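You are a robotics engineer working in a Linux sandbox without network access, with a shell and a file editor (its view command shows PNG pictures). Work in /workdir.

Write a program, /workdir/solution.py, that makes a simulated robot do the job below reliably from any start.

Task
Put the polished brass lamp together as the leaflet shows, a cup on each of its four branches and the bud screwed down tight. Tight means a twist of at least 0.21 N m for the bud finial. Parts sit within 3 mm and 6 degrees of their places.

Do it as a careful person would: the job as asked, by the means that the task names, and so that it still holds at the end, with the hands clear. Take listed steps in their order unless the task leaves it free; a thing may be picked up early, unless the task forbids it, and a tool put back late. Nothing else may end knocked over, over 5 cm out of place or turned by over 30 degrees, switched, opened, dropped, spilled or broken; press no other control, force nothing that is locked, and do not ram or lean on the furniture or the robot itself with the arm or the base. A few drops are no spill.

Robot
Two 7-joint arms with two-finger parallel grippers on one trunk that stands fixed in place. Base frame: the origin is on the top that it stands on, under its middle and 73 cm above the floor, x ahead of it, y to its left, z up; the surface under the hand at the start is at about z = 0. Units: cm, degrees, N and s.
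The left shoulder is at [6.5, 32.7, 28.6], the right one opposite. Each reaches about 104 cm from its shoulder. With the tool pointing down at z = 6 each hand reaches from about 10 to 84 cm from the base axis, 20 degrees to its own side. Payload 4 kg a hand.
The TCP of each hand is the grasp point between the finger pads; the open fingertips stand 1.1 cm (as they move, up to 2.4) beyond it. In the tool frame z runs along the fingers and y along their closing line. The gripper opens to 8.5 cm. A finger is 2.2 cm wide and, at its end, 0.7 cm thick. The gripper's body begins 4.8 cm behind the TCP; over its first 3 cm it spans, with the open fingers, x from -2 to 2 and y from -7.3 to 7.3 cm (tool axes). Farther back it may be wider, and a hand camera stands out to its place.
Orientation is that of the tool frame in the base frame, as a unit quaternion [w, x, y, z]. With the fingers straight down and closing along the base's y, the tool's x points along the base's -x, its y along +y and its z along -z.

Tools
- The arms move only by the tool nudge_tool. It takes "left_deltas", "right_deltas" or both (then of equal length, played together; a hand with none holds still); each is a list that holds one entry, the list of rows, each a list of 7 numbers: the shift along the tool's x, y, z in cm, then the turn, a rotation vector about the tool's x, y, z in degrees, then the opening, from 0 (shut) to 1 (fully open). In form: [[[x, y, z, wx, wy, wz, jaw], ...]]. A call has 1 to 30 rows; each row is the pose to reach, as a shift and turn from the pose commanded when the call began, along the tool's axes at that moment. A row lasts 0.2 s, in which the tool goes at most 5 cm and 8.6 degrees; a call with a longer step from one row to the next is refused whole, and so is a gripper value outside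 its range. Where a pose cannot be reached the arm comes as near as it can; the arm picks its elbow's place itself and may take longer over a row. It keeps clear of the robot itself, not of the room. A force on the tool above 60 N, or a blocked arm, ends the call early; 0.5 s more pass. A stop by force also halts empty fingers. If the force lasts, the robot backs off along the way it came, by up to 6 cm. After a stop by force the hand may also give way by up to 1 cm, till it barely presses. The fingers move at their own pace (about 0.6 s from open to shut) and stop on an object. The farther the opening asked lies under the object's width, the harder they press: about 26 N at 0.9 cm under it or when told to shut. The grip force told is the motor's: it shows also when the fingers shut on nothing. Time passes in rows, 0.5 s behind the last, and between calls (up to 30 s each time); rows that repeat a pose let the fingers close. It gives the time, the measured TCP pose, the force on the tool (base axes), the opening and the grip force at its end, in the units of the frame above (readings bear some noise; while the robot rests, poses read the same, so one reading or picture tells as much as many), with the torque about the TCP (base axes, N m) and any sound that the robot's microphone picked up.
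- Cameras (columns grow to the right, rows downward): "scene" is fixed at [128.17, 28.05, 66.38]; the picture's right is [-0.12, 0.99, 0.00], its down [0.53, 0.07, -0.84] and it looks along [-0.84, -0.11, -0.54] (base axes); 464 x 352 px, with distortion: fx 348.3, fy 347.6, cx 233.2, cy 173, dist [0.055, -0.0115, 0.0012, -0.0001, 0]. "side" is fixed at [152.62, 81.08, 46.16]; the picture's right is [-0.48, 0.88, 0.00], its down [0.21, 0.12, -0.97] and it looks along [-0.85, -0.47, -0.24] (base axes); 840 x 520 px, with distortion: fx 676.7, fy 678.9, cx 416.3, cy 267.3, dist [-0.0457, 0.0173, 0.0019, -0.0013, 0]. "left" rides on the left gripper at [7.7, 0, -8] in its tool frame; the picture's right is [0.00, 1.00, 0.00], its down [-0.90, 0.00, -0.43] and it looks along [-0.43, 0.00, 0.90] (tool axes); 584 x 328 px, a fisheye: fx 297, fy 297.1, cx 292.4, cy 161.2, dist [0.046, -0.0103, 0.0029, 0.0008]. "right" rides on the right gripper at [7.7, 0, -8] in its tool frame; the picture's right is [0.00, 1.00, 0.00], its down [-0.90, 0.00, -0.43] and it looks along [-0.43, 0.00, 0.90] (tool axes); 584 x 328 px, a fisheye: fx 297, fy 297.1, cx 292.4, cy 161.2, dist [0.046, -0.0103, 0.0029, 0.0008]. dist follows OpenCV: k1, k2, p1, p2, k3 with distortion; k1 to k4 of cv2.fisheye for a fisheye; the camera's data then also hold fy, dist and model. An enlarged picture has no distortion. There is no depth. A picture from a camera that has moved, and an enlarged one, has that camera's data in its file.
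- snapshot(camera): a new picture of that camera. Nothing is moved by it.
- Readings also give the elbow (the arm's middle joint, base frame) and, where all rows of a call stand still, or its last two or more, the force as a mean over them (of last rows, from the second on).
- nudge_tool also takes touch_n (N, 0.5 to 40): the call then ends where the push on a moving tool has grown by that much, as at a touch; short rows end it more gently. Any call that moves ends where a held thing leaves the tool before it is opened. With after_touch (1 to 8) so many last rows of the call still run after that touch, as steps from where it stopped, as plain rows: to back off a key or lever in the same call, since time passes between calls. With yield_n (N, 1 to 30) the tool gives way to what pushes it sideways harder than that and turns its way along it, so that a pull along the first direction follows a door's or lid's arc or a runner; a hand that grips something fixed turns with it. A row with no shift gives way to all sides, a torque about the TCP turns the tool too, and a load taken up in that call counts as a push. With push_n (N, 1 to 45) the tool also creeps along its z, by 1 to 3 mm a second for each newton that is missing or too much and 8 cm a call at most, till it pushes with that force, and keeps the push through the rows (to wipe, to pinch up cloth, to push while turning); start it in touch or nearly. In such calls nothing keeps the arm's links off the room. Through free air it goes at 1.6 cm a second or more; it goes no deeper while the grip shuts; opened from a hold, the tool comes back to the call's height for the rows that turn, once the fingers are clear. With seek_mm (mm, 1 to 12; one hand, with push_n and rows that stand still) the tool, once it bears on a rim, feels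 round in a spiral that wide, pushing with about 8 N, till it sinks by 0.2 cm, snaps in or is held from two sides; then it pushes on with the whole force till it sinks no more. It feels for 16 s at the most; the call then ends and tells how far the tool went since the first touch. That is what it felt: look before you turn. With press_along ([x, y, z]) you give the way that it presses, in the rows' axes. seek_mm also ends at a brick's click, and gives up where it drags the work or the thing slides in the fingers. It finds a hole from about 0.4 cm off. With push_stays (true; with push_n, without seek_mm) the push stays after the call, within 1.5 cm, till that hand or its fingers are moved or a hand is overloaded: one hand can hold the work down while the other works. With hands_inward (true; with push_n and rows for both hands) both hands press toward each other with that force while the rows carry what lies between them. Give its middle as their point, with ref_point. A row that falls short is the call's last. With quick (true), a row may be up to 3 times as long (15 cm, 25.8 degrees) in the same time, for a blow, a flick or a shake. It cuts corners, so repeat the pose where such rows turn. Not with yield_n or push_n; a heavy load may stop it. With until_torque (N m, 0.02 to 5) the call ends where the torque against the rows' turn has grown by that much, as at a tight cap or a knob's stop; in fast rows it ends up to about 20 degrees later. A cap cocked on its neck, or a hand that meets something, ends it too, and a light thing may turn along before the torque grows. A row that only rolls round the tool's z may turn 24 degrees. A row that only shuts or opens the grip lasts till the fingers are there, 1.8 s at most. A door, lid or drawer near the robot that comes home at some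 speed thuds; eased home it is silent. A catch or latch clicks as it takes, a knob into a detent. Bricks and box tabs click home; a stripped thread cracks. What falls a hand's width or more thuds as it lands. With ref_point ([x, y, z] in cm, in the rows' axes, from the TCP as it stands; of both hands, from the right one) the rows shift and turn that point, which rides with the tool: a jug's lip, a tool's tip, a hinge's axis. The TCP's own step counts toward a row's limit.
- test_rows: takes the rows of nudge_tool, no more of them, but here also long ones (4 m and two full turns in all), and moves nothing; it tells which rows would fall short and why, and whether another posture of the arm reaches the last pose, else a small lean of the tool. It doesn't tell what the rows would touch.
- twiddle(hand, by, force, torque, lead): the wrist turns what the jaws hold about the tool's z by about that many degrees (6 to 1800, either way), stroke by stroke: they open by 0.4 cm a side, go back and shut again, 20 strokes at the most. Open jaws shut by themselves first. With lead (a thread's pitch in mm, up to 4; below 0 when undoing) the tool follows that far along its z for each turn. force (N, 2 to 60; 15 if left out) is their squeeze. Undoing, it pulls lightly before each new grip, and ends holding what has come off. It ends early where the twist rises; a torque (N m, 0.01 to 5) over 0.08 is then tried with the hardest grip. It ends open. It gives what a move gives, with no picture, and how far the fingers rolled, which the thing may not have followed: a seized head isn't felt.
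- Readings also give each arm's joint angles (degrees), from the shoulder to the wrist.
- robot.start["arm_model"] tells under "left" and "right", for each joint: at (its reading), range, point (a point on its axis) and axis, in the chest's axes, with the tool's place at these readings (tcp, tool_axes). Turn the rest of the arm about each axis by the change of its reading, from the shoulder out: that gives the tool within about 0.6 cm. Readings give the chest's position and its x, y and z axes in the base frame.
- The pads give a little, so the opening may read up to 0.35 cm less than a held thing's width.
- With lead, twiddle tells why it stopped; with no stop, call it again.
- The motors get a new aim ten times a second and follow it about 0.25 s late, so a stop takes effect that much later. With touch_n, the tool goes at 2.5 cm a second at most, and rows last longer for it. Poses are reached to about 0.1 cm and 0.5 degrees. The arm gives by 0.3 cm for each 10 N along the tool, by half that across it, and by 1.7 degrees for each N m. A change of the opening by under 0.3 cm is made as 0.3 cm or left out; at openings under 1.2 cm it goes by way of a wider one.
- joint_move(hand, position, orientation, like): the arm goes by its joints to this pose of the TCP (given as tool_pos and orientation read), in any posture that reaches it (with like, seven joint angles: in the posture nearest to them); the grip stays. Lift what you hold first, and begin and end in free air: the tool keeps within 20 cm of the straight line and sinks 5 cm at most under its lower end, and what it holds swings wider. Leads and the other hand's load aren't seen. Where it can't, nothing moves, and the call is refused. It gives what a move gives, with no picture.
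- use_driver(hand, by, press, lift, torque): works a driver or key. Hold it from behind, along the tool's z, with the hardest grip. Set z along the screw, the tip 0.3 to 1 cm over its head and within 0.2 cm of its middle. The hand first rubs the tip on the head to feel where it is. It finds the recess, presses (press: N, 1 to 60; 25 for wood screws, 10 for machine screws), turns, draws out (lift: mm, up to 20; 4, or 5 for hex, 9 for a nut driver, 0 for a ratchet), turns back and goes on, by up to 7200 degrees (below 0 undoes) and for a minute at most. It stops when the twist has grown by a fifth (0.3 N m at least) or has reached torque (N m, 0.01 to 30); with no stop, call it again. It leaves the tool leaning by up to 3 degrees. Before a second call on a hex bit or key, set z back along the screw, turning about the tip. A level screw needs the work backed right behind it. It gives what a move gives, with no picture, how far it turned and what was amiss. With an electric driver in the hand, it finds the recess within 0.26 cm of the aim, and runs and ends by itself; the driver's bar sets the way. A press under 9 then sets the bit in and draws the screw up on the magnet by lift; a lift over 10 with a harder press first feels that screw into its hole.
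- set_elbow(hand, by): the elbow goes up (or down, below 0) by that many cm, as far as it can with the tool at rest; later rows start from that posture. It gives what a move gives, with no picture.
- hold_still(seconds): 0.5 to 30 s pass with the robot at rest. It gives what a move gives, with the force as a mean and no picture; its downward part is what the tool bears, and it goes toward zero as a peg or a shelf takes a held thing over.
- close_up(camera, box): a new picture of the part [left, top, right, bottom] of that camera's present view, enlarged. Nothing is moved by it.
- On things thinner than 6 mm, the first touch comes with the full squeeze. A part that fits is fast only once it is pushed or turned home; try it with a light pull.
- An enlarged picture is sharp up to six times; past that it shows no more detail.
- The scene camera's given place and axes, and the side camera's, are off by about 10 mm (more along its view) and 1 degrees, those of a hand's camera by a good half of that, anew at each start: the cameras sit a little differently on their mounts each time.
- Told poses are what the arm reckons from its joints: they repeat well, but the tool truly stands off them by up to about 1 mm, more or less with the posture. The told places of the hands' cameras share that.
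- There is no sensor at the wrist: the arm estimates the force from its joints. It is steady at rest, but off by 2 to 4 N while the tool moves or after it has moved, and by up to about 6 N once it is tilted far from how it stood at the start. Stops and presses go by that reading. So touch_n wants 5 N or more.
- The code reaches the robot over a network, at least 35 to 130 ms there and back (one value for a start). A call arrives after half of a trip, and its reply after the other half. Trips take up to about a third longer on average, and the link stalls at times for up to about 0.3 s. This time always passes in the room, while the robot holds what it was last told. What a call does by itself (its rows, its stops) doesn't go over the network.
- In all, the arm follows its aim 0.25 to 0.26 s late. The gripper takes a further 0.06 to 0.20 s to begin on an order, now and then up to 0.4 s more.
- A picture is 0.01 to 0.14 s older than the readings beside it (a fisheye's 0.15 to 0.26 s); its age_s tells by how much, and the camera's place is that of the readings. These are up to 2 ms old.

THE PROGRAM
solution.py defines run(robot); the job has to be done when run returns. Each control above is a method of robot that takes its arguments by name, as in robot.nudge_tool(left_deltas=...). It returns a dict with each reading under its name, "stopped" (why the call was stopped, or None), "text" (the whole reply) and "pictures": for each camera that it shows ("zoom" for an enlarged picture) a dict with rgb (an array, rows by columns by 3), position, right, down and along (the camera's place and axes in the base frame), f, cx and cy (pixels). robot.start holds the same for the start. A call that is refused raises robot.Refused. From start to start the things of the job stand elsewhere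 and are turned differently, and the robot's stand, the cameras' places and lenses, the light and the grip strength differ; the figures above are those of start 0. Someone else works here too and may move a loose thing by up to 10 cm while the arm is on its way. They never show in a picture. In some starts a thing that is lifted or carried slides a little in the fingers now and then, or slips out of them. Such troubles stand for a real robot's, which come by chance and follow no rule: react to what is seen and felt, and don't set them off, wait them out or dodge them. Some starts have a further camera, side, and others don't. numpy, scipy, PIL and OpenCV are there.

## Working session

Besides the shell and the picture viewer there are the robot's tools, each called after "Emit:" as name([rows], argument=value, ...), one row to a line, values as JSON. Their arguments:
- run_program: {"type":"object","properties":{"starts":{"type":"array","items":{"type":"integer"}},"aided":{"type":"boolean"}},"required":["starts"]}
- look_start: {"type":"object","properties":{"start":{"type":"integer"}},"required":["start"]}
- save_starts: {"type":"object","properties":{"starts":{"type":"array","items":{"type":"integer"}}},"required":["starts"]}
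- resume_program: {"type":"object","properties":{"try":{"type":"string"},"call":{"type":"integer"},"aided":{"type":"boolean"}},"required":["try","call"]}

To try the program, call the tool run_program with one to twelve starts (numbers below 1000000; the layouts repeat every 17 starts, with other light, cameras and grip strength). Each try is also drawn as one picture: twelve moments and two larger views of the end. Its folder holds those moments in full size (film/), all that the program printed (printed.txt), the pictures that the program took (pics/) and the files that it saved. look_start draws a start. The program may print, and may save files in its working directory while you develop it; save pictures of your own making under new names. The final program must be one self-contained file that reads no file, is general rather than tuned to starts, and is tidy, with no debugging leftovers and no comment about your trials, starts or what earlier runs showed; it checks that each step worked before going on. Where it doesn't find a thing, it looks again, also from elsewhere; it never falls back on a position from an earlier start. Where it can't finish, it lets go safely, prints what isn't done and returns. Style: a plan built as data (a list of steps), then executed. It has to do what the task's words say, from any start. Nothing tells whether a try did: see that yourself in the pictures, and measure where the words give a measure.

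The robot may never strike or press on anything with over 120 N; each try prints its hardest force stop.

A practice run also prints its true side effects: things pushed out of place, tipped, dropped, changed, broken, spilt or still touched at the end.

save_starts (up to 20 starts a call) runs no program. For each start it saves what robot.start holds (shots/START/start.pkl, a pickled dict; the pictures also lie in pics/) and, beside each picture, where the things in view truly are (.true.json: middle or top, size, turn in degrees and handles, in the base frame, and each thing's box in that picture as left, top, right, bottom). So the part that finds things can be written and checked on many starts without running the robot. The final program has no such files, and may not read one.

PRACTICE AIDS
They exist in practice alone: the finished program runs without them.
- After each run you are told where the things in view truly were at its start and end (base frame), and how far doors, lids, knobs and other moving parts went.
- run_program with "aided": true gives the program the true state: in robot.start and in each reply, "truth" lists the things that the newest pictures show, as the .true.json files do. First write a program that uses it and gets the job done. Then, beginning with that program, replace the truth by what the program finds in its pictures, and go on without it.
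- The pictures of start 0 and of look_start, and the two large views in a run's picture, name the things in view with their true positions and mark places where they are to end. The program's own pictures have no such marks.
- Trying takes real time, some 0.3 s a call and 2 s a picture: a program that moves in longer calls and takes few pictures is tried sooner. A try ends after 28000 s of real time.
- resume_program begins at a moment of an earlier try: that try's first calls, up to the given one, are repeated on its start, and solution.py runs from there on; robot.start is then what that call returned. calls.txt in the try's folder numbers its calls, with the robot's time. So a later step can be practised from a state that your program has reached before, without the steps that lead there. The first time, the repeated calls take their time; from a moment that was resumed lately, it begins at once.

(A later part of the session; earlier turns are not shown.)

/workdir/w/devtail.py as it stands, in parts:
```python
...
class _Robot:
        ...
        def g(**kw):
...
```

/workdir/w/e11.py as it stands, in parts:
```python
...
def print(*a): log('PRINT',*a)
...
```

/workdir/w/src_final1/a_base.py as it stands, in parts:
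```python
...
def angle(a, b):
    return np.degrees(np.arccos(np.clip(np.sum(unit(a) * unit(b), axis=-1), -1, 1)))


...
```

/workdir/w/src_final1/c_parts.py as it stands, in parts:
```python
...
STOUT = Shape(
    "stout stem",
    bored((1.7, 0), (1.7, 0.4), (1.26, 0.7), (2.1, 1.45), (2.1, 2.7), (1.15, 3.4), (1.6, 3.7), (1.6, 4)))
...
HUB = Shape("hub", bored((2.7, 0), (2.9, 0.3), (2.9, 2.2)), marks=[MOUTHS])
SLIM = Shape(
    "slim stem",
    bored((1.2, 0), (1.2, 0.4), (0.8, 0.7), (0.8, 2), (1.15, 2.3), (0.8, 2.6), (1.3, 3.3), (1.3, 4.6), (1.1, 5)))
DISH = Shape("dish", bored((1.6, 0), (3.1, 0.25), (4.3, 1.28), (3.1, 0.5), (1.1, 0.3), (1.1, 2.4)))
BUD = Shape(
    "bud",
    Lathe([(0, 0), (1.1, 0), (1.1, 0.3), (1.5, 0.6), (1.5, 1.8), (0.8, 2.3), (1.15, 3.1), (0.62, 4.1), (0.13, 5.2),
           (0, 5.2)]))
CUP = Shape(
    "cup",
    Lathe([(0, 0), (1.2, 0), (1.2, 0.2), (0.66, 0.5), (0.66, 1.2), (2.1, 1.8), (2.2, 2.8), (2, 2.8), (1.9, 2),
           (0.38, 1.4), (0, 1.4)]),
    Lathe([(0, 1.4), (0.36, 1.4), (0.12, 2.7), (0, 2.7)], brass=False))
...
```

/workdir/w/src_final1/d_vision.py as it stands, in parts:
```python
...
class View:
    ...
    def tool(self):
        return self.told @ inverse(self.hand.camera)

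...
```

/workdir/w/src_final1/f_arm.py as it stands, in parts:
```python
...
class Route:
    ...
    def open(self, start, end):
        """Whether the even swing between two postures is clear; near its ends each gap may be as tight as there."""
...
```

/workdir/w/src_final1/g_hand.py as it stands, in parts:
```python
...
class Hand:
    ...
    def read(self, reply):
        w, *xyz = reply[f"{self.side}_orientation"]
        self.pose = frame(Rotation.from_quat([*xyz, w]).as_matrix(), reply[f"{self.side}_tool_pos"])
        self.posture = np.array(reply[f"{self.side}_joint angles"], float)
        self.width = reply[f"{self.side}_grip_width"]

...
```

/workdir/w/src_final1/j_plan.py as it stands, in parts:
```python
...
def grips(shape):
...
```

```bash
cd /workdir; cat src/g_hand.py; sed -n 1,200p src/c_parts.py; grep -n "def resting" -A28 src/*.py
```

```text
# ---------------------------------------------------------------------------------------------------- hands

OPEN = 8.53


def facing(direction, top):
    """Axes whose z runs along the direction and whose x leans toward top."""
    z = unit(direction)
    y = unit(np.cross(z, top))
    return frame(np.column_stack([np.cross(y, z), y, z]))


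def bearing(azimuth, slant):
    """The unit vector that leans from straight up by the slant."""
    return (turn(azimuth * Z) @ turn(slant * Y))[:3, 2]


class Hand:
    """One arm with its gripper and camera."""

    def __init__(self, robot, side, scene):
        self.robot, self.side, self.scene, self.arm, self.other = robot, side, scene, Arm(side), None
        self.read(robot.start)
        self.lens = robot.start["pictures"][side]
        self.camera, self.mount, self.gains = inverse(self.pose) @ told_camera(self.lens), np.eye(4), np.ones(3)
        self.aim, self.opening, self.settled, self.visited = self.pose, OPEN, True, []
        self.held, self.hold, self.grip = None, None, None      # the thing in the fingers, its pose in them, and how
        self.home = self.arm.solve(shift((24, 54 * self.arm.outward, 46)) @ facing(-Z, X))
        self.home = self.home[0][self.home[1].argmin()]

    def read(self, reply):
        w, *xyz = reply[f"{self.side}_orientation"]
        self.pose = frame(Rotation.from_quat([*xyz, w]).as_matrix(), reply[f"{self.side}_tool_pos"])
        self.posture = np.array(reply[f"{self.side}_joint angles"], float)
        self.width = reply[f"{self.side}_grip_width"]

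    def note(self, reply, aim):
        """Take in the reply to a move. Where the tool did not get to its aim, it goes on from where it is."""
        self.read(reply)
        self.aim = self.pose if reply["stopped"] or not close(aim, self.pose, 0.25, 1) else aim
        self.settled = False
        if self.held:
            self.held.pose = self.pose @ self.hold
            if self.width < self.grip.width / 2 or "left the tool" in (reply["stopped"] or ""):
                raise self.lose()
        return reply

    @property
    def as_held(self):
        """The grip as it has turned out."""
        return replace(self.grip, tool=inverse(self.hold), slack=0.1)

    def lose(self):
        """Open the fingers and reckon that the part has fallen. Gives the trouble to raise."""
        part, self.held = self.held, None
        part.pose, part.sure = shift((self.scene.ground(part.middle)[0] - part.bounds[0][2]) * Z) @ part.pose, False
        self.set_fingers(self.grip.opening)
        return Trouble(f"the {part.shape.name} has left the fingers")

    # Moving

    def glide(self, poses, **options):
        """Lead the tool through the poses, a row each. Tells whether it got through."""
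        for k in range(0, len(poses), 30):
            back, rows = inverse(self.aim), poses[k:k + 30]
            deltas = [[*untwist(back @ pose).tolist(), float(np.clip(self.opening / OPEN, 0, 1))] for pose in rows]
            reply = self.note(self.robot.nudge_tool(**{f"{self.side}_deltas": [deltas]}, **options), rows[-1])
            if reply["stopped"] or not close(self.pose, rows[-1], 1, 4):
                return False
        return True

    def slide(self, goal, step=2.5, **options):
        return self.glide(between(self.aim, goal, step, 3 * step), **options)

    def settle(self, goal):
        """Bring the held part to a pose, working off what the joints' friction leaves of a short move."""
        self.slide(goal @ inverse(self.hold))
        for _ in range(2):
            miss = (goal - self.held.pose)[:3, 3] * (1, 1, 0)
            if np.linalg.norm(miss) > 0.04:
                self.slide(shift(miss) @ self.aim)

    def rise(self, height):
        """Go straight up to this height, if nothing known is in the way."""
        poses = between(self.aim, shift(max(height - self.aim[2, 3], 0) * Z) @ self.aim, 2.5, 5)
        room = clearance(placed(np.array([self.aim, *poses]), self.spheres()), self.obstacles())
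        if room.min() >= min(room[0], 0) - 0.05:
            self.glide(poses)

    def set_fingers(self, opening):
        self.opening = opening
        self.glide([self.aim] * 2)

    def twiddle(self, degrees, torque):
        """Screw on what is between the fingers. Gives how far they rolled, and whether the torque was reached."""
        reply = self.robot.twiddle(hand=self.side, by=degrees, force=20, torque=torque, lead=PITCH)
        self.read(reply)
        self.aim, self.settled = self.pose, False
        return reply["fingers rolled"], "twist" in (reply["stopped"] or "")

    def prepare(self, opening):
        """Set the empty fingers, after going home if there is no room for that here."""
        room = clearance(placed(self.pose, hand_spheres(opening)), self.obstacles(), GRAZE)
        if opening > self.opening and room < 0.3:
            self.park()
        if opening != self.opening:
            self.set_fingers(opening)

    @property
    def fingers(self):
        return Thing(fingers(round(self.width, 1)), self.pose)

    def spheres(self):
        """The hand with what it holds, in the tool's frame."""
        own = hand_spheres(round(self.width, 1))
        return np.concatenate([own, placed(self.hold, part_spheres(self.held.shape))]) if self.held else own

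    def body(self, berth=3.0):
        """The whole arm, as an obstacle to the other one."""
        return Balls(np.concatenate([placed(self.pose, self.spheres()), self.arm.links(self.posture)]), berth)

    def obstacles(self):
        return [*self.scene.things(self.held, self.other.held), self.other.body()]

    def postures(self, tools, obstacles):
        """For each pose of the tool the best clear posture, and its cost (infinite where there is none)."""
        options, strain = self.arm.solve(tools)
        strain[hand_gaps(tools, self.spheres(), obstacles, self.scene.floor).min(0) < Route.MARGIN] = np.inf
        fair = np.isfinite(strain)
        clear = self.arm.link_gaps(options[fair], obstacles, self.scene.floor).min(0) >= Route.MARGIN
        strain[fair] += np.where(clear, 0, np.inf)
        costs = strain + abs(options - self.posture).max(-1) / 150
        return options[np.arange(len(tools)), costs.argmin(1)], costs.min(1)

    def travel(self, posture):
        """Swing the arm to a posture, clear of all that is known. Tells whether there was a way."""
        refused = []
        while len(refused) < 5 and sum(np.array_equal(stop, posture) for stop in refused) < 2:
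            route = Route(self.arm, self.spheres(), self.obstacles(), self.scene.floor)
            stops = route.find(self.posture, posture, refused)
            for stop in stops:
                tool = self.arm.forward(stop)[1]
                x, y, z, w = Rotation.from_matrix(tool[:3, :3]).as_quat().tolist()
                try:
                    reply = self.robot.joint_move(hand=self.side, position=tool[:3, 3].tolist(),
                                                  orientation=[w, x, y, z], like=stop.tolist())
                except self.robot.Refused:
                    refused.append(stop)
                    break
                if self.note(reply, tool)["stopped"]:
                    raise Trouble(f"the {self.side} arm was stopped on its way: {reply['stopped']}")
            else:
                return bool(stops)
        return False

    def reach(self, stances, end):
        """Go to the named end of the first stance, of a few, to which there is a way. Gives that stance, or none."""
        return next((stance for stance in islice(stances, 4) if self.travel(getattr(stance, end))), None)

    def visit(self, tools, extra=0, avoid=()):
        """Go to the handiest of these poses, each at an extra cost, rather not twice. Tells whether there was a way."""
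        if not len(tools):
            return False
        tools = np.array(tools)
        postures, costs = self.postures(tools, [*self.obstacles(), *avoid])
        costs += extra + sum(ramp(np.linalg.norm(tools[:, :3, 3] - place, axis=1), 14, 4) for place in self.visited)
        for _ in range(6):
            k = costs.argmin()
            if np.isinf(costs[k]):
                break
            if self.travel(postures[k]):
                self.visited.append(self.pose[:3, 3])
                return True
            costs[abs(postures - postures[k]).max(1) < 30] = np.inf
        return False

    def parked(self):
        """The arm at its home, as an obstacle to the other one."""
        tool = self.arm.forward(self.home)[1]
        return Balls(np.concatenate([placed(tool, hand_spheres(OPEN)), self.arm.links(self.home)]), 3.0)

    def park(self):
        """Get out of the other arm's way."""
        if abs(self.posture - self.home).max() > 12 and not self.travel(self.home):
            raise Trouble(f"the {self.side} arm has no way home")

    # Looking

    @property
    def eye(self):
        return (self.pose @ self.camera)[:3, 3]

    def looking(self, target, direction, distance, top, pan=0):
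        """The tool's pose at which the camera, off from the target in this direction, looks at it (or so far aside)."""
        eye = shift(target + distance * unit(direction)) @ facing(-unit(direction), top) @ turn(90 * Z) @ turn(pan * Y)
        return eye @ inverse(self.camera @ self.mount)

    def zoom(self, box):
        if not self.settled:
            self.read(self.robot.hold_still(seconds=0.5))
            self.settled = True
        return self.robot.close_up(camera=self.side, box=[int(v) for v in box])["pictures"]["zoom"]

    def look(self, target, size):
        """An enlarged view of so many cm around a point."""
        ray, lens = apply(inverse(self.pose @ self.camera @ self.mount), target), self.lens
        off = np.radians(angle(ray, Z))
        middle = (lens["cx"], lens["cy"]) + unit(ray[:2]) * lens["f"] * off * np.polyval(
            [*lens["dist"][::-1], 1], off ** 2)
        half, frame_size = max(lens["f"] * size / 2 / np.linalg.norm(ray), 30), np.array(lens["rgb"].shape[1::-1])
        middle = np.clip(middle, 0, frame_size)
        return View(self.zoom([*np.maximum(middle - half, 0), *np.minimum(middle + half, frame_size)]), self)

    def panorama(self):
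        height, width = self.lens["rgb"].shape[:2]
        columns = (0.09 * width, 0.52 * width), (0.48 * width, 0.91 * width)
        rows = (0, 0.6 * height), (0.4 * height, height)
        return View(stitched([self.zoom((left, top, right, bottom))
                              for top, bottom in rows[::-1] for left, right in columns]), self)


# ---------------------------------------------------------------------------------------------------- parts

BORE = 0.45
PITCH = 1.5     # of the rod's thread, in mm
PIN = np.array([7.3, 0, 2.4])       # where a cup sits, from the top of the branch's tenon


def bored(*outside):
    return Lathe([(BORE, 0), *outside, (BORE, outside[-1][1])])


FOOT = Shape(
    "foot",
    Lathe([(0, 0), (6.78, 0), (6.77, 0.7), (6.11, 1.05), (6.08, 1.37), (4.98, 2.4), (2.4, 3.28), (1.44, 4.35),
           (1.87, 4.8), (1.9, 5.4), (0, 5.4)], step=0.35),
    Lathe([(0, 5.4), (0.395, 5.4), (0.395, 20.02), (0.3, 20.2), (0, 20.2)], step=0.3, brass=False))
STOUT = Shape(
    "stout stem",
    bored((1.7, 0), (1.7, 0.4), (1.26, 0.7), (2.1, 1.45), (2.1, 2.7), (1.15, 3.4), (1.6, 3.7), (1.6, 4)))
SOCKETS = [turn(90 * k * Z) @ shift((1.9, 0, 2.2)) for k in range(4)]
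MOUTH = np.array([(0.525, 0.425, 0), (-0.525, 0.425, 0), (-0.525, -0.425, 0), (0.525, -0.425, 0)])
MOUTHS = Marks([apply(socket, MOUTH[[k - 1, k]]) for socket, k in product(SOCKETS, range(4))], Z)
HUB = Shape("hub", bored((2.7, 0), (2.9, 0.3), (2.9, 2.2)), marks=[MOUTHS])
SLIM = Shape(
    "slim stem",
    bored((1.2, 0), (1.2, 0.4), (0.8, 0.7), (0.8, 2), (1.15, 2.3), (0.8, 2.6), (1.3, 3.3), (1.3, 4.6), (1.1, 5)))
DISH = Shape("dish", bored((1.6, 0), (3.1, 0.25), (4.3, 1.28), (3.1, 0.5), (1.1, 0.3), (1.1, 2.4)))
BUD = Shape(
    "bud",
    Lathe([(0, 0), (1.1, 0), (1.1, 0.3), (1.5, 0.6), (1.5, 1.8), (0.8, 2.3), (1.15, 3.1), (0.62, 4.1), (0.13, 5.2),
           (0, 5.2)]))
CUP = Shape(
    "cup",
    Lathe([(0, 0), (1.2, 0), (1.2, 0.2), (0.66, 0.5), (0.66, 1.2), (2.1, 1.8), (2.2, 2.8), (2, 2.8), (1.9, 2),
           (0.38, 1.4), (0, 1.4)]),
    Lathe([(0, 1.4), (0.36, 1.4), (0.12, 2.7), (0, 2.7)], brass=False))
BRANCH = Shape(
    "branch",
    Prism([(-0.36, -1.7), (0.36, -1.7), (0.51, -1.52), (0.51, 0), (-0.51, 0), (-0.51, -1.52)], 0.8),
    Prism([(-0.46, 0), (0.47, 0), (0.54, 0.66), (1.03, 1.26), (1.92, 1.42), (2.85, 0.81), (3.77, -0.21), (5.02, -0.77),
           (6.45, -0.53), (7.42, 0.54), (7.65, 2.05), (6.94, 2.05), (6.76, 0.84), (6.11, 0.13), (5.14, 0), (4.22, 0.44),
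           (3.6, 1.15), (4.38, 1.93), (4.55, 3.26), (3.23, 2.99), (2.58, 1.95), (2.11, 2.25), (0.61, 2.02),
           (-0.29, 1.04)], 0.7),
    Lathe([(0, 1.9), (0.42, 1.9), (0.89, 2.19), (0.89, 2.4), (0.28, 2.4), (0.28, 3.18), (0.17, 3.4), (0, 3.4)],
          shift(PIN[0] * X)))
KIT = [STOUT, HUB, SLIM, DISH, BUD, *[BRANCH] * 4, *[CUP] * 4]
LYING = {STOUT: 90, HUB: 90, SLIM: 88, DISH: 25, BUD: 106, CUP: 62}      # the tilt of a part that has fallen over

# The pale sides of the open fingers' pads, in the tool's frame.
PADS = Marks([np.multiply(segment, (1, side, 1)) for side in (1, -1) for segment in (
    [(1.1, 4.43, -2.65), (1.1, 4.43, 0.65)], [(1.1, 4.95, -2.65), (1.1, 4.95, 0.65)],
    [(1.1, 4.43, -2.65), (1.1, 4.95, -2.65)], [(1, 4.43, 0.92), (1, 4.95, 0.92)])], X, 8)
PAD_MIDDLES = np.array([(1.1, 4.7, -1), (1.1, -4.7, -1)])


def fingertip(width):
    """How far the fingertips stand beyond the TCP; they swing forward as they close."""
    return np.sqrt(5.715 ** 2 - (width / 2 - 0.49) ** 2) - 3.25


@lru_cache(maxsize=24)
def fingers(width):
    """Both fingers with their links and the palm between them, in the tool's frame."""
    y, tip = width / 2, fingertip(width)
    knuckle = (5.7 + 0.141 * width, -5.5 - 0.36 * width)
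    pad = [(y, tip), (y, tip - 3.8), (y + 1.3, tip - 3.8), (y + 1.3, tip - 1.1), (y + 1.15, tip - 0.65),
           (y + 0.7, tip - 0.65), (y + 0.7, tip)]
    links = [(y + 0.1, tip - 3.8), (y + 0.1, tip - 4.9), (0.7, -8.4), (knuckle[0] - 1, knuckle[1] - 0.8), knuckle,
             (y + 2.75, tip - 4.4), (y + 1.3, tip - 3.5)]
    pieces = Prism(pad, 2.2, step=0.6, brass=False), Prism(links, 3.2, step=0.6, brass=False)
    palm = block((-1, -2.4, -9), (1, 2.4, -4.9), step=0.6, brass=False)
    return Shape("fingers", palm, *(piece.moved(turn(side * Z)) for side in (90, -90) for piece in pieces))


src/h_find.py:93:def resting(shape):
src/h_find.py-94-    """The ways in which a part may rest, the steady ones first, as lists of poses that differ in their yaw alone."""
src/h_find.py-95-    if shape is BRANCH:
src/h_find.py-96-        ways = [turn(90 * X), turn(-90 * X), turn(11.3 * Y), turn(65 * X), turn(-65 * X), turn(180 * X)]
src/h_find.py-97-    else:
src/h_find.py-98-        ways = [turn(tilt * Y) for tilt in (0, LYING[shape], 180)]
src/h_find.py-99-    ways = [shift(-apply(way, shape.middle) * (1, 1, 0) - apply(way, shape.skin)[:, 2].min() * Z) @ way for way in ways]
src/h_find.py-100-    if shape is BRANCH:
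src/h_find.py-101-        ways.append(shift((-shape.middle[0], 0, 1.8)))      # in its holder
src/h_find.py-102-    return [[turn(yaw * Z) @ way for yaw in range(0, 360 if shape is BRANCH or abs(way[2, 2]) < 0.99
src/h_find.py-103-                                                  else 90 if shape is HUB else 1, 15)] for way in ways]
src/h_find.py-104-
src/h_find.py-105-
src/h_find.py-106-class Sighting:
src/h_find.py-107-    """One view as it would lie just above the table: 1 where it shows brass, -1 for bare ground, else 0."""
src/h_find.py-108-    CELL, HEIGHT = 0.2, 1.5
src/h_find.py-109-
src/h_find.py-110-    def __init__(self, view, low, size, screens):
src/h_find.py-111-        red, green, blue = tints(view.rgb)
src/h_find.py-112-        brass = brassy(view.rgb)
src/h_find.py-113-        values = np.float32(brass * np.where(blue < -0.2, 1, 0.5) - (1 - brass) * ((green < -0.17) & (red > 25)))
src/h_find.py-114-        shape, relative = view.fingers
src/h_find.py-115-        for shape, relative in [(shape, relative), *((t.shape, inverse(view.pose) @ t.pose) for t in screens)]:
src/h_find.py-116-            for piece in shape.pieces[shape in (PARTS_BOARD, BRANCH_BOARD):]:
src/h_find.py-117-                points = apply(relative, piece.skin)
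src/h_find.py-118-                if np.any(points[:, 2] > 3):
src/h_find.py-119-                    hull = cv2.convexHull(np.int32(view.project(points[points[:, 2] > 3])))
src/h_find.py-120-                    cv2.fillConvexPoly(values, hull, 0)
src/h_find.py-121-                    cv2.polylines(values, [hull], True, 0, 7)
```

```bash
cd /workdir; cat > w/t70.py <<'EOF'
import cv2, json, glob, numpy as np, sys
fs=sorted(glob.glob('runs/031_start204/pics/*.png'))[-48:]
ims=[]
for f in fs:
    im=cv2.imread(f); k=200/max(im.shape[:2]); im=cv2.resize(im,None,fx=k,fy=k,interpolation=cv2.INTER_AREA); im=cv2.copyMakeBorder(im,0,200-im.shape[0],0,200-im.shape[1],0)
    j=json.load(open(f[:-3]+'json')); cv2.putText(im,f.split('/')[-1][:3],(2,14),0,.5,(0,255,0),1); ims.append(im)
    print(f[-12:-9],j['position'],j['along'],end=' | ')
cv2.imwrite('w/m.png',np.vstack([np.hstack(ims[k:k+8]) for k in range(0,48,8)]))
EOF
python w/t70.py
```

```text
702 [51.68, -7.52, 28.15] [0.099, 0.5639, -0.82] | 706 [56.84, -18.35, 28.15] [0.095, 0.5643, -0.8201] | 710 [70.88, 3.82, 31.85] [-0.3277, -0.1199, -0.9371] | 717 [54.2, -9.26, 18.2] [0.3431, 0.4585, -0.8198] | 720 [56.52, -6.16, 16.01] [0.3367, 0.4595, -0.8219] | 726 [58.35, -3.73, 21.2] [0.336, 0.4592, -0.8223] | 729 [52.65, -0.42, 21.31] [0.2096, 0.5284, -0.8227] | 735 [50.13, -6.62, 18.35] [0.209, 0.519, -0.8288] | 740 [59.7, -5.92, 18.09] [-0.3099, 0.4806, -0.8204] | 743 [57.59, -2.62, 16.02] [-0.3098, 0.4807, -0.8204] | 749 [55.96, -0.09, 21.2] [-0.31, 0.4804, -0.8205] | 753 [49.89, -8.97, 21.23] [-0.3095, 0.4736, -0.8246] | 759 [53.68, -14.9, 18.17] [-0.3085, 0.4789, -0.8219] | 762 [52.73, -15.45, 18.14] [-0.2593, 0.5098, -0.8203] | 765 [50.97, -12.0, 15.94] [-0.2593, 0.5097, -0.8203] | 771 [49.63, -9.3, 21.24] [-0.2605, 0.5091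, -0.8203] | 774 [49.61, -9.2, 21.24] [-0.2595, 0.5021, -0.8249] | 780 [52.76, -15.33, 18.27] [-0.257, 0.5017, -0.8259] | 783 [54.38, -14.42, 18.13] [-0.3451, 0.4545, -0.8212] | 786 [52.04, -11.36, 15.98] [-0.3449, 0.4547, -0.8212] | 792 [50.21, -8.94, 21.19] [-0.346, 0.4546, -0.8207] | 795 [50.1, -8.85, 21.26] [-0.3386, 0.4551, -0.8235] | 801 [54.44, -14.45, 18.25] [-0.3445, 0.4544, -0.8215] | 804 [52.84, -15.45, 18.15] [-0.2622, 0.5068, -0.8212] | 807 [51.02, -11.97, 15.96] [-0.2618, 0.5068, -0.8213] | 813 [49.67, -9.25, 21.22] [-0.2615, 0.5063, -0.8218] | 816 [49.65, -9.23, 21.27] [-0.262, 0.5065, -0.8215] | 823 [52.88, -15.39, 18.22] [-0.2622, 0.5075, -0.8208] | 826 [52.89, -15.44, 18.19] [-0.2628, 0.508, -0.8203] | 829 [51.02, -11.99, 15.99] [-0.262, 0.5075, -0.8209] | 835 [49.67, -9.29, 21.26] [-0.2632, 0.5072, -0.8207] | 838 [49.67, -9.29, 21.26] [-0.2631, 0.5072, -0.8207] | 844 [52.93, -15.31, 18.19] [-0.266, 0.5023, -0.8228] | 847 [53.54, -15.0, 18.17] [-0.3022, 0.4883, -0.8187] | 850 [51.48, -11.7, 15.96] [-0.3025, 0.4881, -0.8187] | 856 [49.95, -9.12, 21.26] [-0.305, 0.4867, -0.8186] | 859 [49.94, -9.12, 21.26] [-0.3046, 0.4866, -0.8188] | 865 [53.59, -15.08, 18.18] [-0.3029, 0.4863, -0.8195] | 868 [52.84, -15.45, 18.17] [-0.2654, 0.509, -0.8188] | 871 [51.01, -11.99, 15.95] [-0.2654, 0.509, -0.8189] | 877 [49.64, -9.29, 21.22] [-0.2657, 0.5086, -0.819] | 880 [49.62, -9.29, 21.19] [-0.2613, 0.5106, -0.8191] | 886 [52.84, -15.49, 18.16] [-0.2617, 0.5118, -0.8183] | 889 [53.14, -15.37, 18.18] [-0.2776, 0.5007, -0.8199] | 893 [51.24, -11.96, 15.97] [-0.2777, 0.5006, -0.8199] | 899 [49.76, -9.35, 21.26] [-0.2774, 0.5006, -0.8201] | 902 [49.74, -9.25, 21.33] [-0.2778, 0.5005, -0.82] | 908 [53.17, -15.28, 18.23] [-0.2797, 0.4987, -0.8203] | 
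```

View /workdir/w/m.png

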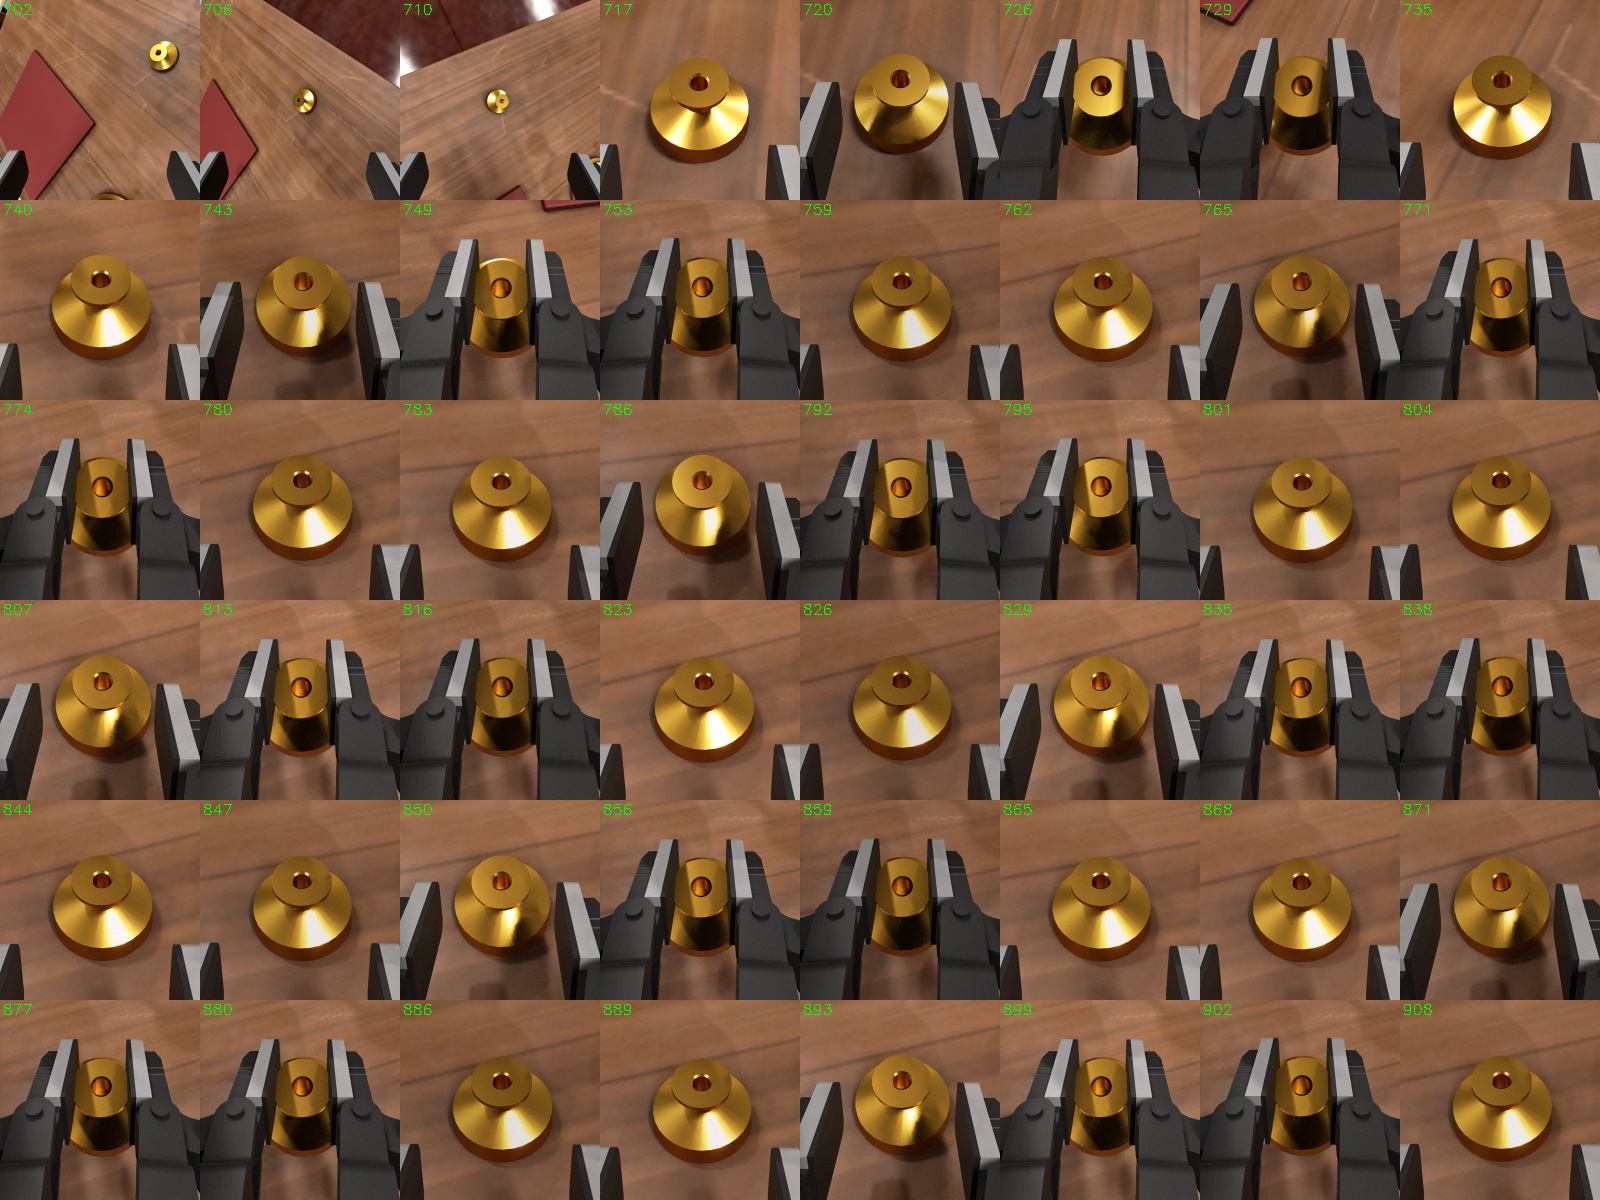

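```bash
cd /workdir; ls w/*.py | tr '\n' ' '; ls runs | tail -30 | tr '\n' ' '; sed -n 1,161p src/e_room.py
```

```text
w/_all.py w/ba.py w/dev.py w/devtail.py w/e1.py w/e10.py w/e11.py w/e12.py w/e13.py w/e14.py w/e2.py w/e3.py w/e4.py w/e5.py w/e6.py w/e7.py w/e8.py w/e9.py w/ed.py w/mont.py w/p1.py w/p2.py w/p3.py w/smoke.py w/st.py w/t1.py w/t10.py w/t11.py w/t12.py w/t13.py w/t14.py w/t15.py w/t16.py w/t17.py w/t18.py w/t19.py w/t2.py w/t20.py w/t21.py w/t22.py w/t23.py w/t24.py w/t25.py w/t26.py w/t27.py w/t3.py w/t30.py w/t31.py w/t32.py w/t33.py w/t34.py w/t4.py w/t40.py w/t41.py w/t42.py w/t43.py w/t44.py w/t45.py w/t46.py w/t47.py w/t48.py w/t49.py w/t5.py w/t50.py w/t51.py w/t52.py w/t6.py w/t60.py w/t61.py w/t62.py w/t63.py w/t64.py w/t65.py w/t66.py w/t67.py w/t68.py w/t69.py w/t7.py w/t70.py w/t71.py w/t72.py w/t73.py w/t74.py w/t75.py w/t76.py w/t77.py w/t78.py w/t8.py w/t9.py 025_start4 025_start8 025_start9 026_start102 026_start103 026_start104 026_start107 026_start108 026_start109 026_start112 026_start113 026_start115 030_start102 030_start103 030_start105 030_start106 030_start108 030_start126 030_start51013 030_start700003 030_start700016 031_start204 031_start205 031_start206 031_start207 031_start208 031_start209 031_start210 031_start211 031_start212 # ----------------------------------------------------------------------------------------------------- room

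LOW, HIGH = 8, 29       # floors for the hands: above the loose parts, and above all that is on the table
GRAZE, BERTH = 0.12, 0.25      # how near the fingers may come to the table or a board, and to other things


def dull(kind, *sizes, **options):
    return kind(*sizes, **{"step": 1.0, "brass": False, **options})


POST = Shape(
    "post",
    dull(Lathe, [(0, 0), (5, 0), (5, 5), (3.7, 5), (3.7, 10), (0, 10)]),
    dull(block, (-11.9, -3.5, 9.7), (7.3, 3.5, 12)),
    dull(Lathe, [(0, 0), (1.6, 0), (1.6, 90), (0, 90)], shift((-0.5, 0, 11)) @ turn(-14 * Y), step=2))
ARM_BASE = Shape(
    "arm base",
    dull(Lathe, [(0, 0), (4.8, 0), (4.8, 16), (6.8, 22), (6.8, 34), (0, 36)]),
    dull(block, (-7.5, -2.8, 0), (0, 2.8, 13)))
PARTS_BOARD = Shape("parts board", dull(block, (-13, -14, 0), (13, 14, 0.8)))
BRANCH_BOARD = Shape("branch board", dull(block, (-8.5, -13, 0), (8.5, 13, 0.8)),
                     dull(block, (-5.6, -11.5, 0.8), (-1.9, 11.5, 2.6), step=0.6))
LEAFLET = Shape("leaflet", dull(Prism, [(0, 0), (19.3, 0), (15.25, 26.4)], 42))


@dataclass(eq=False)
class Thing:
    """A shape in the room, the berth that the robot gives it, and the parts that have been put on it."""
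    shape: Shape
    pose: np.ndarray
    berth: float = BERTH
    riders: list = field(default_factory=list)
    sure: bool = True       # seen well enough to plan a grip on it

    def move(self, pose):
        for rider in self.riders:
            rider.move(pose @ inverse(self.pose) @ rider.pose)
        self.pose = pose

    @property
    def middle(self):
        return apply(self.pose, self.shape.middle)

    def distance(self, points):
        return self.shape.distance(apply(inverse(self.pose), points))

    @property
    def bounds(self):
        corners = apply(self.pose, self.shape.corners)
        return corners.min(0), corners.max(0)


def merged(base, others):
    """A thing with others on it, as one shape that has its frame and its middle."""
    shape = Shape(base.shape.name, *(piece.moved(inverse(base.pose) @ thing.pose)
                                     for thing in (base, *others) for piece in thing.shape.pieces))
    shape.middle = base.shape.middle
    return shape


@dataclass
class Balls:
    """An obstacle made of spheres, as rows of x, y, z and radius."""
    rows: np.ndarray
    berth: float

    def distance(self, points):
        return np.concatenate([np.min(cdist(batch, self.rows[:, :3]) - self.rows[:, 3], axis=1)
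                               for batch in np.array_split(points, len(points) // 1000 + 1)])

    @property
    def bounds(self):
        return (self.rows[:, :3] - self.rows[:, 3:]).min(0), (self.rows[:, :3] + self.rows[:, 3:]).max(0)


class Scene:
    """What is known to stand on the table. Until it has been looked over, the hands stay above a high floor."""

    def __init__(self):
        self.stand = [Thing(POST, np.eye(4), 0.5), *(Thing(ARM_BASE, shift((6, y, 0)), 0.5) for y in (33, -33))]
        self.fixtures, self.lamp, self.loose = [], [], []
        self.floor, self.table = HIGH, None

    def ground(self, points):
        """The height of the table, or of the board, at each point."""
        level = np.atleast_2d(points) * (1, 1, 0) + 0.4 * Z
        return 0.8 * np.any([0 * level[:, 0], *(thing.distance(level) < 0 for thing in self.fixtures
                                               if thing.shape is not LEAFLET)], axis=0)

    def rested(self, shape, pose):
        """The pose set straight, if the part all but stands upright, and down on what is under it."""
        if shape is not BRANCH and angle(pose[:3, 2], Z) < 6:
            pose = tipped(pose, Z, shape.middle)
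        skin = apply(pose, shape.skin)
        gap = np.percentile(skin[:, 2] - self.ground(skin), 0.2)
        return shift(-gap * Z) @ pose if abs(gap) < 0.4 else pose

    def column(self):
        """The foot and what is on its rod, as one thing."""
        foot = self.lamp[0]
        return Thing(merged(foot, foot.riders), foot.pose)

    def things(self, *without):
        return [thing for thing in self.stand + self.fixtures + self.lamp + self.loose if thing not in without]


def placed(poses, spheres):
    """Spheres that ride on each of many poses."""
    centres = spheres[:, :3] @ np.swapaxes(poses[..., :3, :3], -1, -2) + poses[..., None, :3, 3]
    return np.concatenate([centres, np.broadcast_to(spheres[:, 3:], (*centres.shape[:-1], 1))], axis=-1)


def gaps(spheres, obstacles, floor, enough=2.0):
    """For the floor and for each obstacle's berth, what is left of its distance to each set of spheres."""
    flat, count = spheres.reshape(-1, 4), spheres.shape[-2]
    table = np.full((1 + len(obstacles), len(flat) // count), float(enough))
    table[0] = np.minimum((flat[:, 2] - flat[:, 3]).reshape(-1, count).min(1) - floor, enough)
    reach = flat[:, 3] + enough
    lows, highs = (flat[:, :3].T - reach).copy(), (flat[:, :3].T + reach).copy()
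    for row, obstacle in zip(table[1:], obstacles):
        low, high = obstacle.bounds + obstacle.berth * np.array([[-1], [1]])
        near = np.flatnonzero((lows[0] < high[0]) & (highs[0] > low[0]) & (lows[1] < high[1]) & (highs[1] > low[1])
                              & (lows[2] < high[2]) & (highs[2] > low[2]))
        if len(near):
            np.minimum.at(row, near // count, obstacle.distance(flat[near, :3]) - flat[near, 3] - obstacle.berth)
    return table.reshape(len(table), *spheres.shape[:-2])


def clearance(spheres, obstacles, floor=-np.inf):
    return gaps(spheres, obstacles, floor).min(0)


def chain(start, end, radius, count):
    return np.c_[np.linspace(start, end, count), np.full(count, radius)]


@lru_cache(maxsize=128)
def hand_spheres(width):
    """The fingers, the gripper, its camera and the wrist, in the tool's frame."""
    y, tip = width / 2, fingertip(width)
    rim = [(0, 0), (0.7, 0), (0, 0.7), (1.15, 0.65), *product((0, 1.3), (1.4, 2.1, 2.9, 3.7))]
    knuckle = (4.5 + 0.141 * width, -5.3 - 0.36 * width)
    finger = [[(x, y + out, tip - back, 0) for x in (-1.1, -0.37, 0.37, 1.1) for out, back in rim]]
    for x in (-0.5, 0.5):
        finger += [chain((x, y + 1.5, tip - 4.8), (x, *knuckle), 1.4, 3), [(x, 1.2 + y / 2, -6.3, 1.4)]]
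    finger = np.concatenate(finger)
    return np.concatenate([
        finger, finger * (1, -1, 1, 1),
        *(chain((x, -2.4, -5.9), (x, 2.4, -5.9), 1.1, 5) for x in (-1, 0, 1)),
        chain((0, 0, -10.6), (0, 0, -15), 3.9, 3), chain((0, 0, -18), (0, 0, -26), 4.7, 4), [(0, 0, -31, 5.8)],
        chain((-3.8, 0, -9), (-3.8, 0, -10.5), 1.9, 2), chain((4.5, 0, -11.5), (7.6, 0, -9.2), 2.2, 3),
        chain((5.3, -3, -14), (5.3, 3, -14), 2.3, 3)])


@lru_cache(maxsize=16)
def part_spheres(shape):
    """A thinned-out skin, for checking where a carried part passes."""
    _, first = np.unique(np.round(shape.skin / 0.7), axis=0, return_index=True)
    return np.c_[shape.skin[first], np.zeros(len(first))]
```

```bash
cd /workdir; cat > w/t71.py <<'EOF'
exec(open('w/dev.py').read())
from collections import Counter
for sh in (STOUT,HUB,SLIM,DISH,BUD,CUP):
    G=grips(sh); print(sh.name,len(G))
    print('  ',sorted(Counter((g.width,round(angle(g.tool[:3,2],-Z)),g.final) for g in G).items()))
EOF
OMP_NUM_THREADS=1 python w/t71.py; python - <<'EOF'
import pickle,glob
for d in sorted(glob.glob('/workdir/runs/030_*')):
    print(d,list(pickle.load(open(d+'/ckpt.pkl','rb'))))
EOF
```

```text
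stout stem 432
   [((4.25, 0, True), 48), ((4.25, 20, True), 48), ((4.25, 40, True), 48), ((4.25, 50, True), 48), ((4.25, 60, True), 48), ((4.25, 75, True), 48), ((4.25, 90, True), 48), ((4.25, 120, False), 48), ((4.25, 135, False), 48)]
hub 432
   [((5.8, 0, True), 48), ((5.8, 20, True), 48), ((5.8, 40, True), 48), ((5.8, 50, True), 48), ((5.8, 60, True), 48), ((5.8, 75, True), 48), ((5.8, 90, True), 48), ((5.8, 120, False), 48), ((5.8, 135, False), 48)]
slim stem 644
   [((2.3, 60, False), 16), ((2.3, 70, False), 16), ((2.3, 80, False), 16), ((2.3, 90, False), 16), ((2.3, 105, False), 16), ((2.3, 120, False), 16), ((2.3, 135, False), 20), ((2.6, 0, True), 48), ((2.6, 15, True), 48), ((2.6, 30, True), 48), ((2.6, 45, True), 48), ((2.6, 60, True), 48), ((2.6, 70, True), 48), ((2.6, 80, True), 48), ((2.6, 90, True), 48), ((2.6, 105, False), 48), ((2.6, 120, False), 48), ((2.6, 135, False), 48)]
dish 114
   [((2.2, 0, True), 36), ((2.2, 15, True), 26), ((2.2, 30, True), 18), ((2.2, 45, True), 14), ((2.2, 60, True), 10), ((2.2, 70, True), 10)]
bud 788
   [((2.3, 0, True), 36), ((2.3, 15, True), 36), ((2.3, 30, True), 32), ((2.3, 45, True), 24), ((2.3, 60, True), 22), ((2.3, 70, True), 22), ((2.3, 80, True), 24), ((2.3, 90, True), 32), ((2.3, 105, True), 16), ((2.3, 120, False), 16), ((3.05, 0, True), 48), ((3.05, 15, True), 48), ((3.05, 30, True), 48), ((3.05, 45, True), 48), ((3.05, 60, True), 48), ((3.05, 70, True), 48), ((3.05, 80, True), 48), ((3.05, 90, True), 48), ((3.05, 105, True), 48), ((3.05, 120, False), 48), ((3.05, 135, False), 48)]
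cup 712
   [((2.4, 60, False), 12), ((2.4, 70, False), 16), ((2.4, 80, False), 32), ((2.4, 90, False), 32), ((2.4, 105, False), 32), ((2.4, 120, False), 26), ((2.4, 135, False), 34), ((4.3, 0, True), 48), ((4.3, 15, True), 48), ((4.3, 30, True), 48), ((4.3, 45, True), 48), ((4.3, 60, True), 48), ((4.3, 70, True), 48), ((4.3, 80, True), 48), ((4.3, 90, True), 48), ((4.3, 105, False), 48), ((4.3, 120, False), 48), ((4.3, 135, False), 48)]
/workdir/runs/030_start102 [66, 112, 136, 149, 177, 187, 202, 228, 244, 270, 283, 309, 323, 348, 373, 389, 411, 436, 451, 474, 487, 509, 522, 542, 565, 578, 604, 616, 642, 654, 681, 694, 717]
/workdir/runs/030_start103 [67, 115, 139, 155, 175, 203, 217, 240, 256, 276, 301, 315, 335, 358, 373, 392, 415, 431, 456, 470, 492, 508, 531, 553, 567, 589, 602, 624, 650, 663, 686, 698, 722]
/workdir/runs/030_start105 [66, 105, 131, 146, 174, 190, 209, 234, 250, 259, 274, 300, 313, 335, 355, 378, 391, 412, 436, 451, 476, 489, 513, 526, 548, 570, 583, 610, 622, 634, 675, 716, 757, 798, 839, 880, 921, 977, 990, 1013, 1025, 1049]
/workdir/runs/030_start106 [66, 106, 145, 160, 184, 200, 242, 255, 274, 316, 332, 350, 359, 371, 397, 413, 431, 462, 475, 492, 512, 523, 536, 563, 576, 603, 617, 642, 664, 677, 701, 713, 739, 755, 779, 795, 823]
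/workdir/runs/030_start108 [66, 103, 127, 140, 164, 179, 202, 216, 236, 260, 276, 294, 310, 321, 342, 363, 377, 398, 423, 439, 464, 479, 506, 522, 547, 569, 582, 608, 621, 647, 660, 683, 691, 717, 742, 758, 790]
/workdir/runs/030_start126 [66, 112, 135, 148, 172, 188, 214, 227, 247, 270, 287, 307, 331, 346, 366, 389, 405, 433, 448, 471, 484, 506, 529, 539, 561, 585, 597, 625, 638, 665, 678, 701]
/workdir/runs/030_start51013 [66, 131, 156, 173, 202, 218, 239, 263, 277, 296, 312, 334, 361, 375, 395, 418, 432, 443, 456, 478, 504, 519, 546, 559, 580, 595, 618, 640, 654, 683, 695, 720, 733, 755, 768, 791]
/workdir/runs/030_start700003 [66, 114, 140, 156, 180, 195, 226, 239, 259, 285, 299, 320, 344, 359, 379, 402, 416, 426, 439, 462, 476, 499, 515, 540, 561, 575, 598, 610, 636, 649, 671, 684, 709]
/workdir/runs/030_start700016 [67, 119, 142, 155, 181, 194, 215, 231, 249, 271, 287, 306, 330, 345, 365, 391, 409, 434, 449, 472, 485, 509, 532, 542, 562, 583, 595, 620, 632, 658, 671, 698]
```

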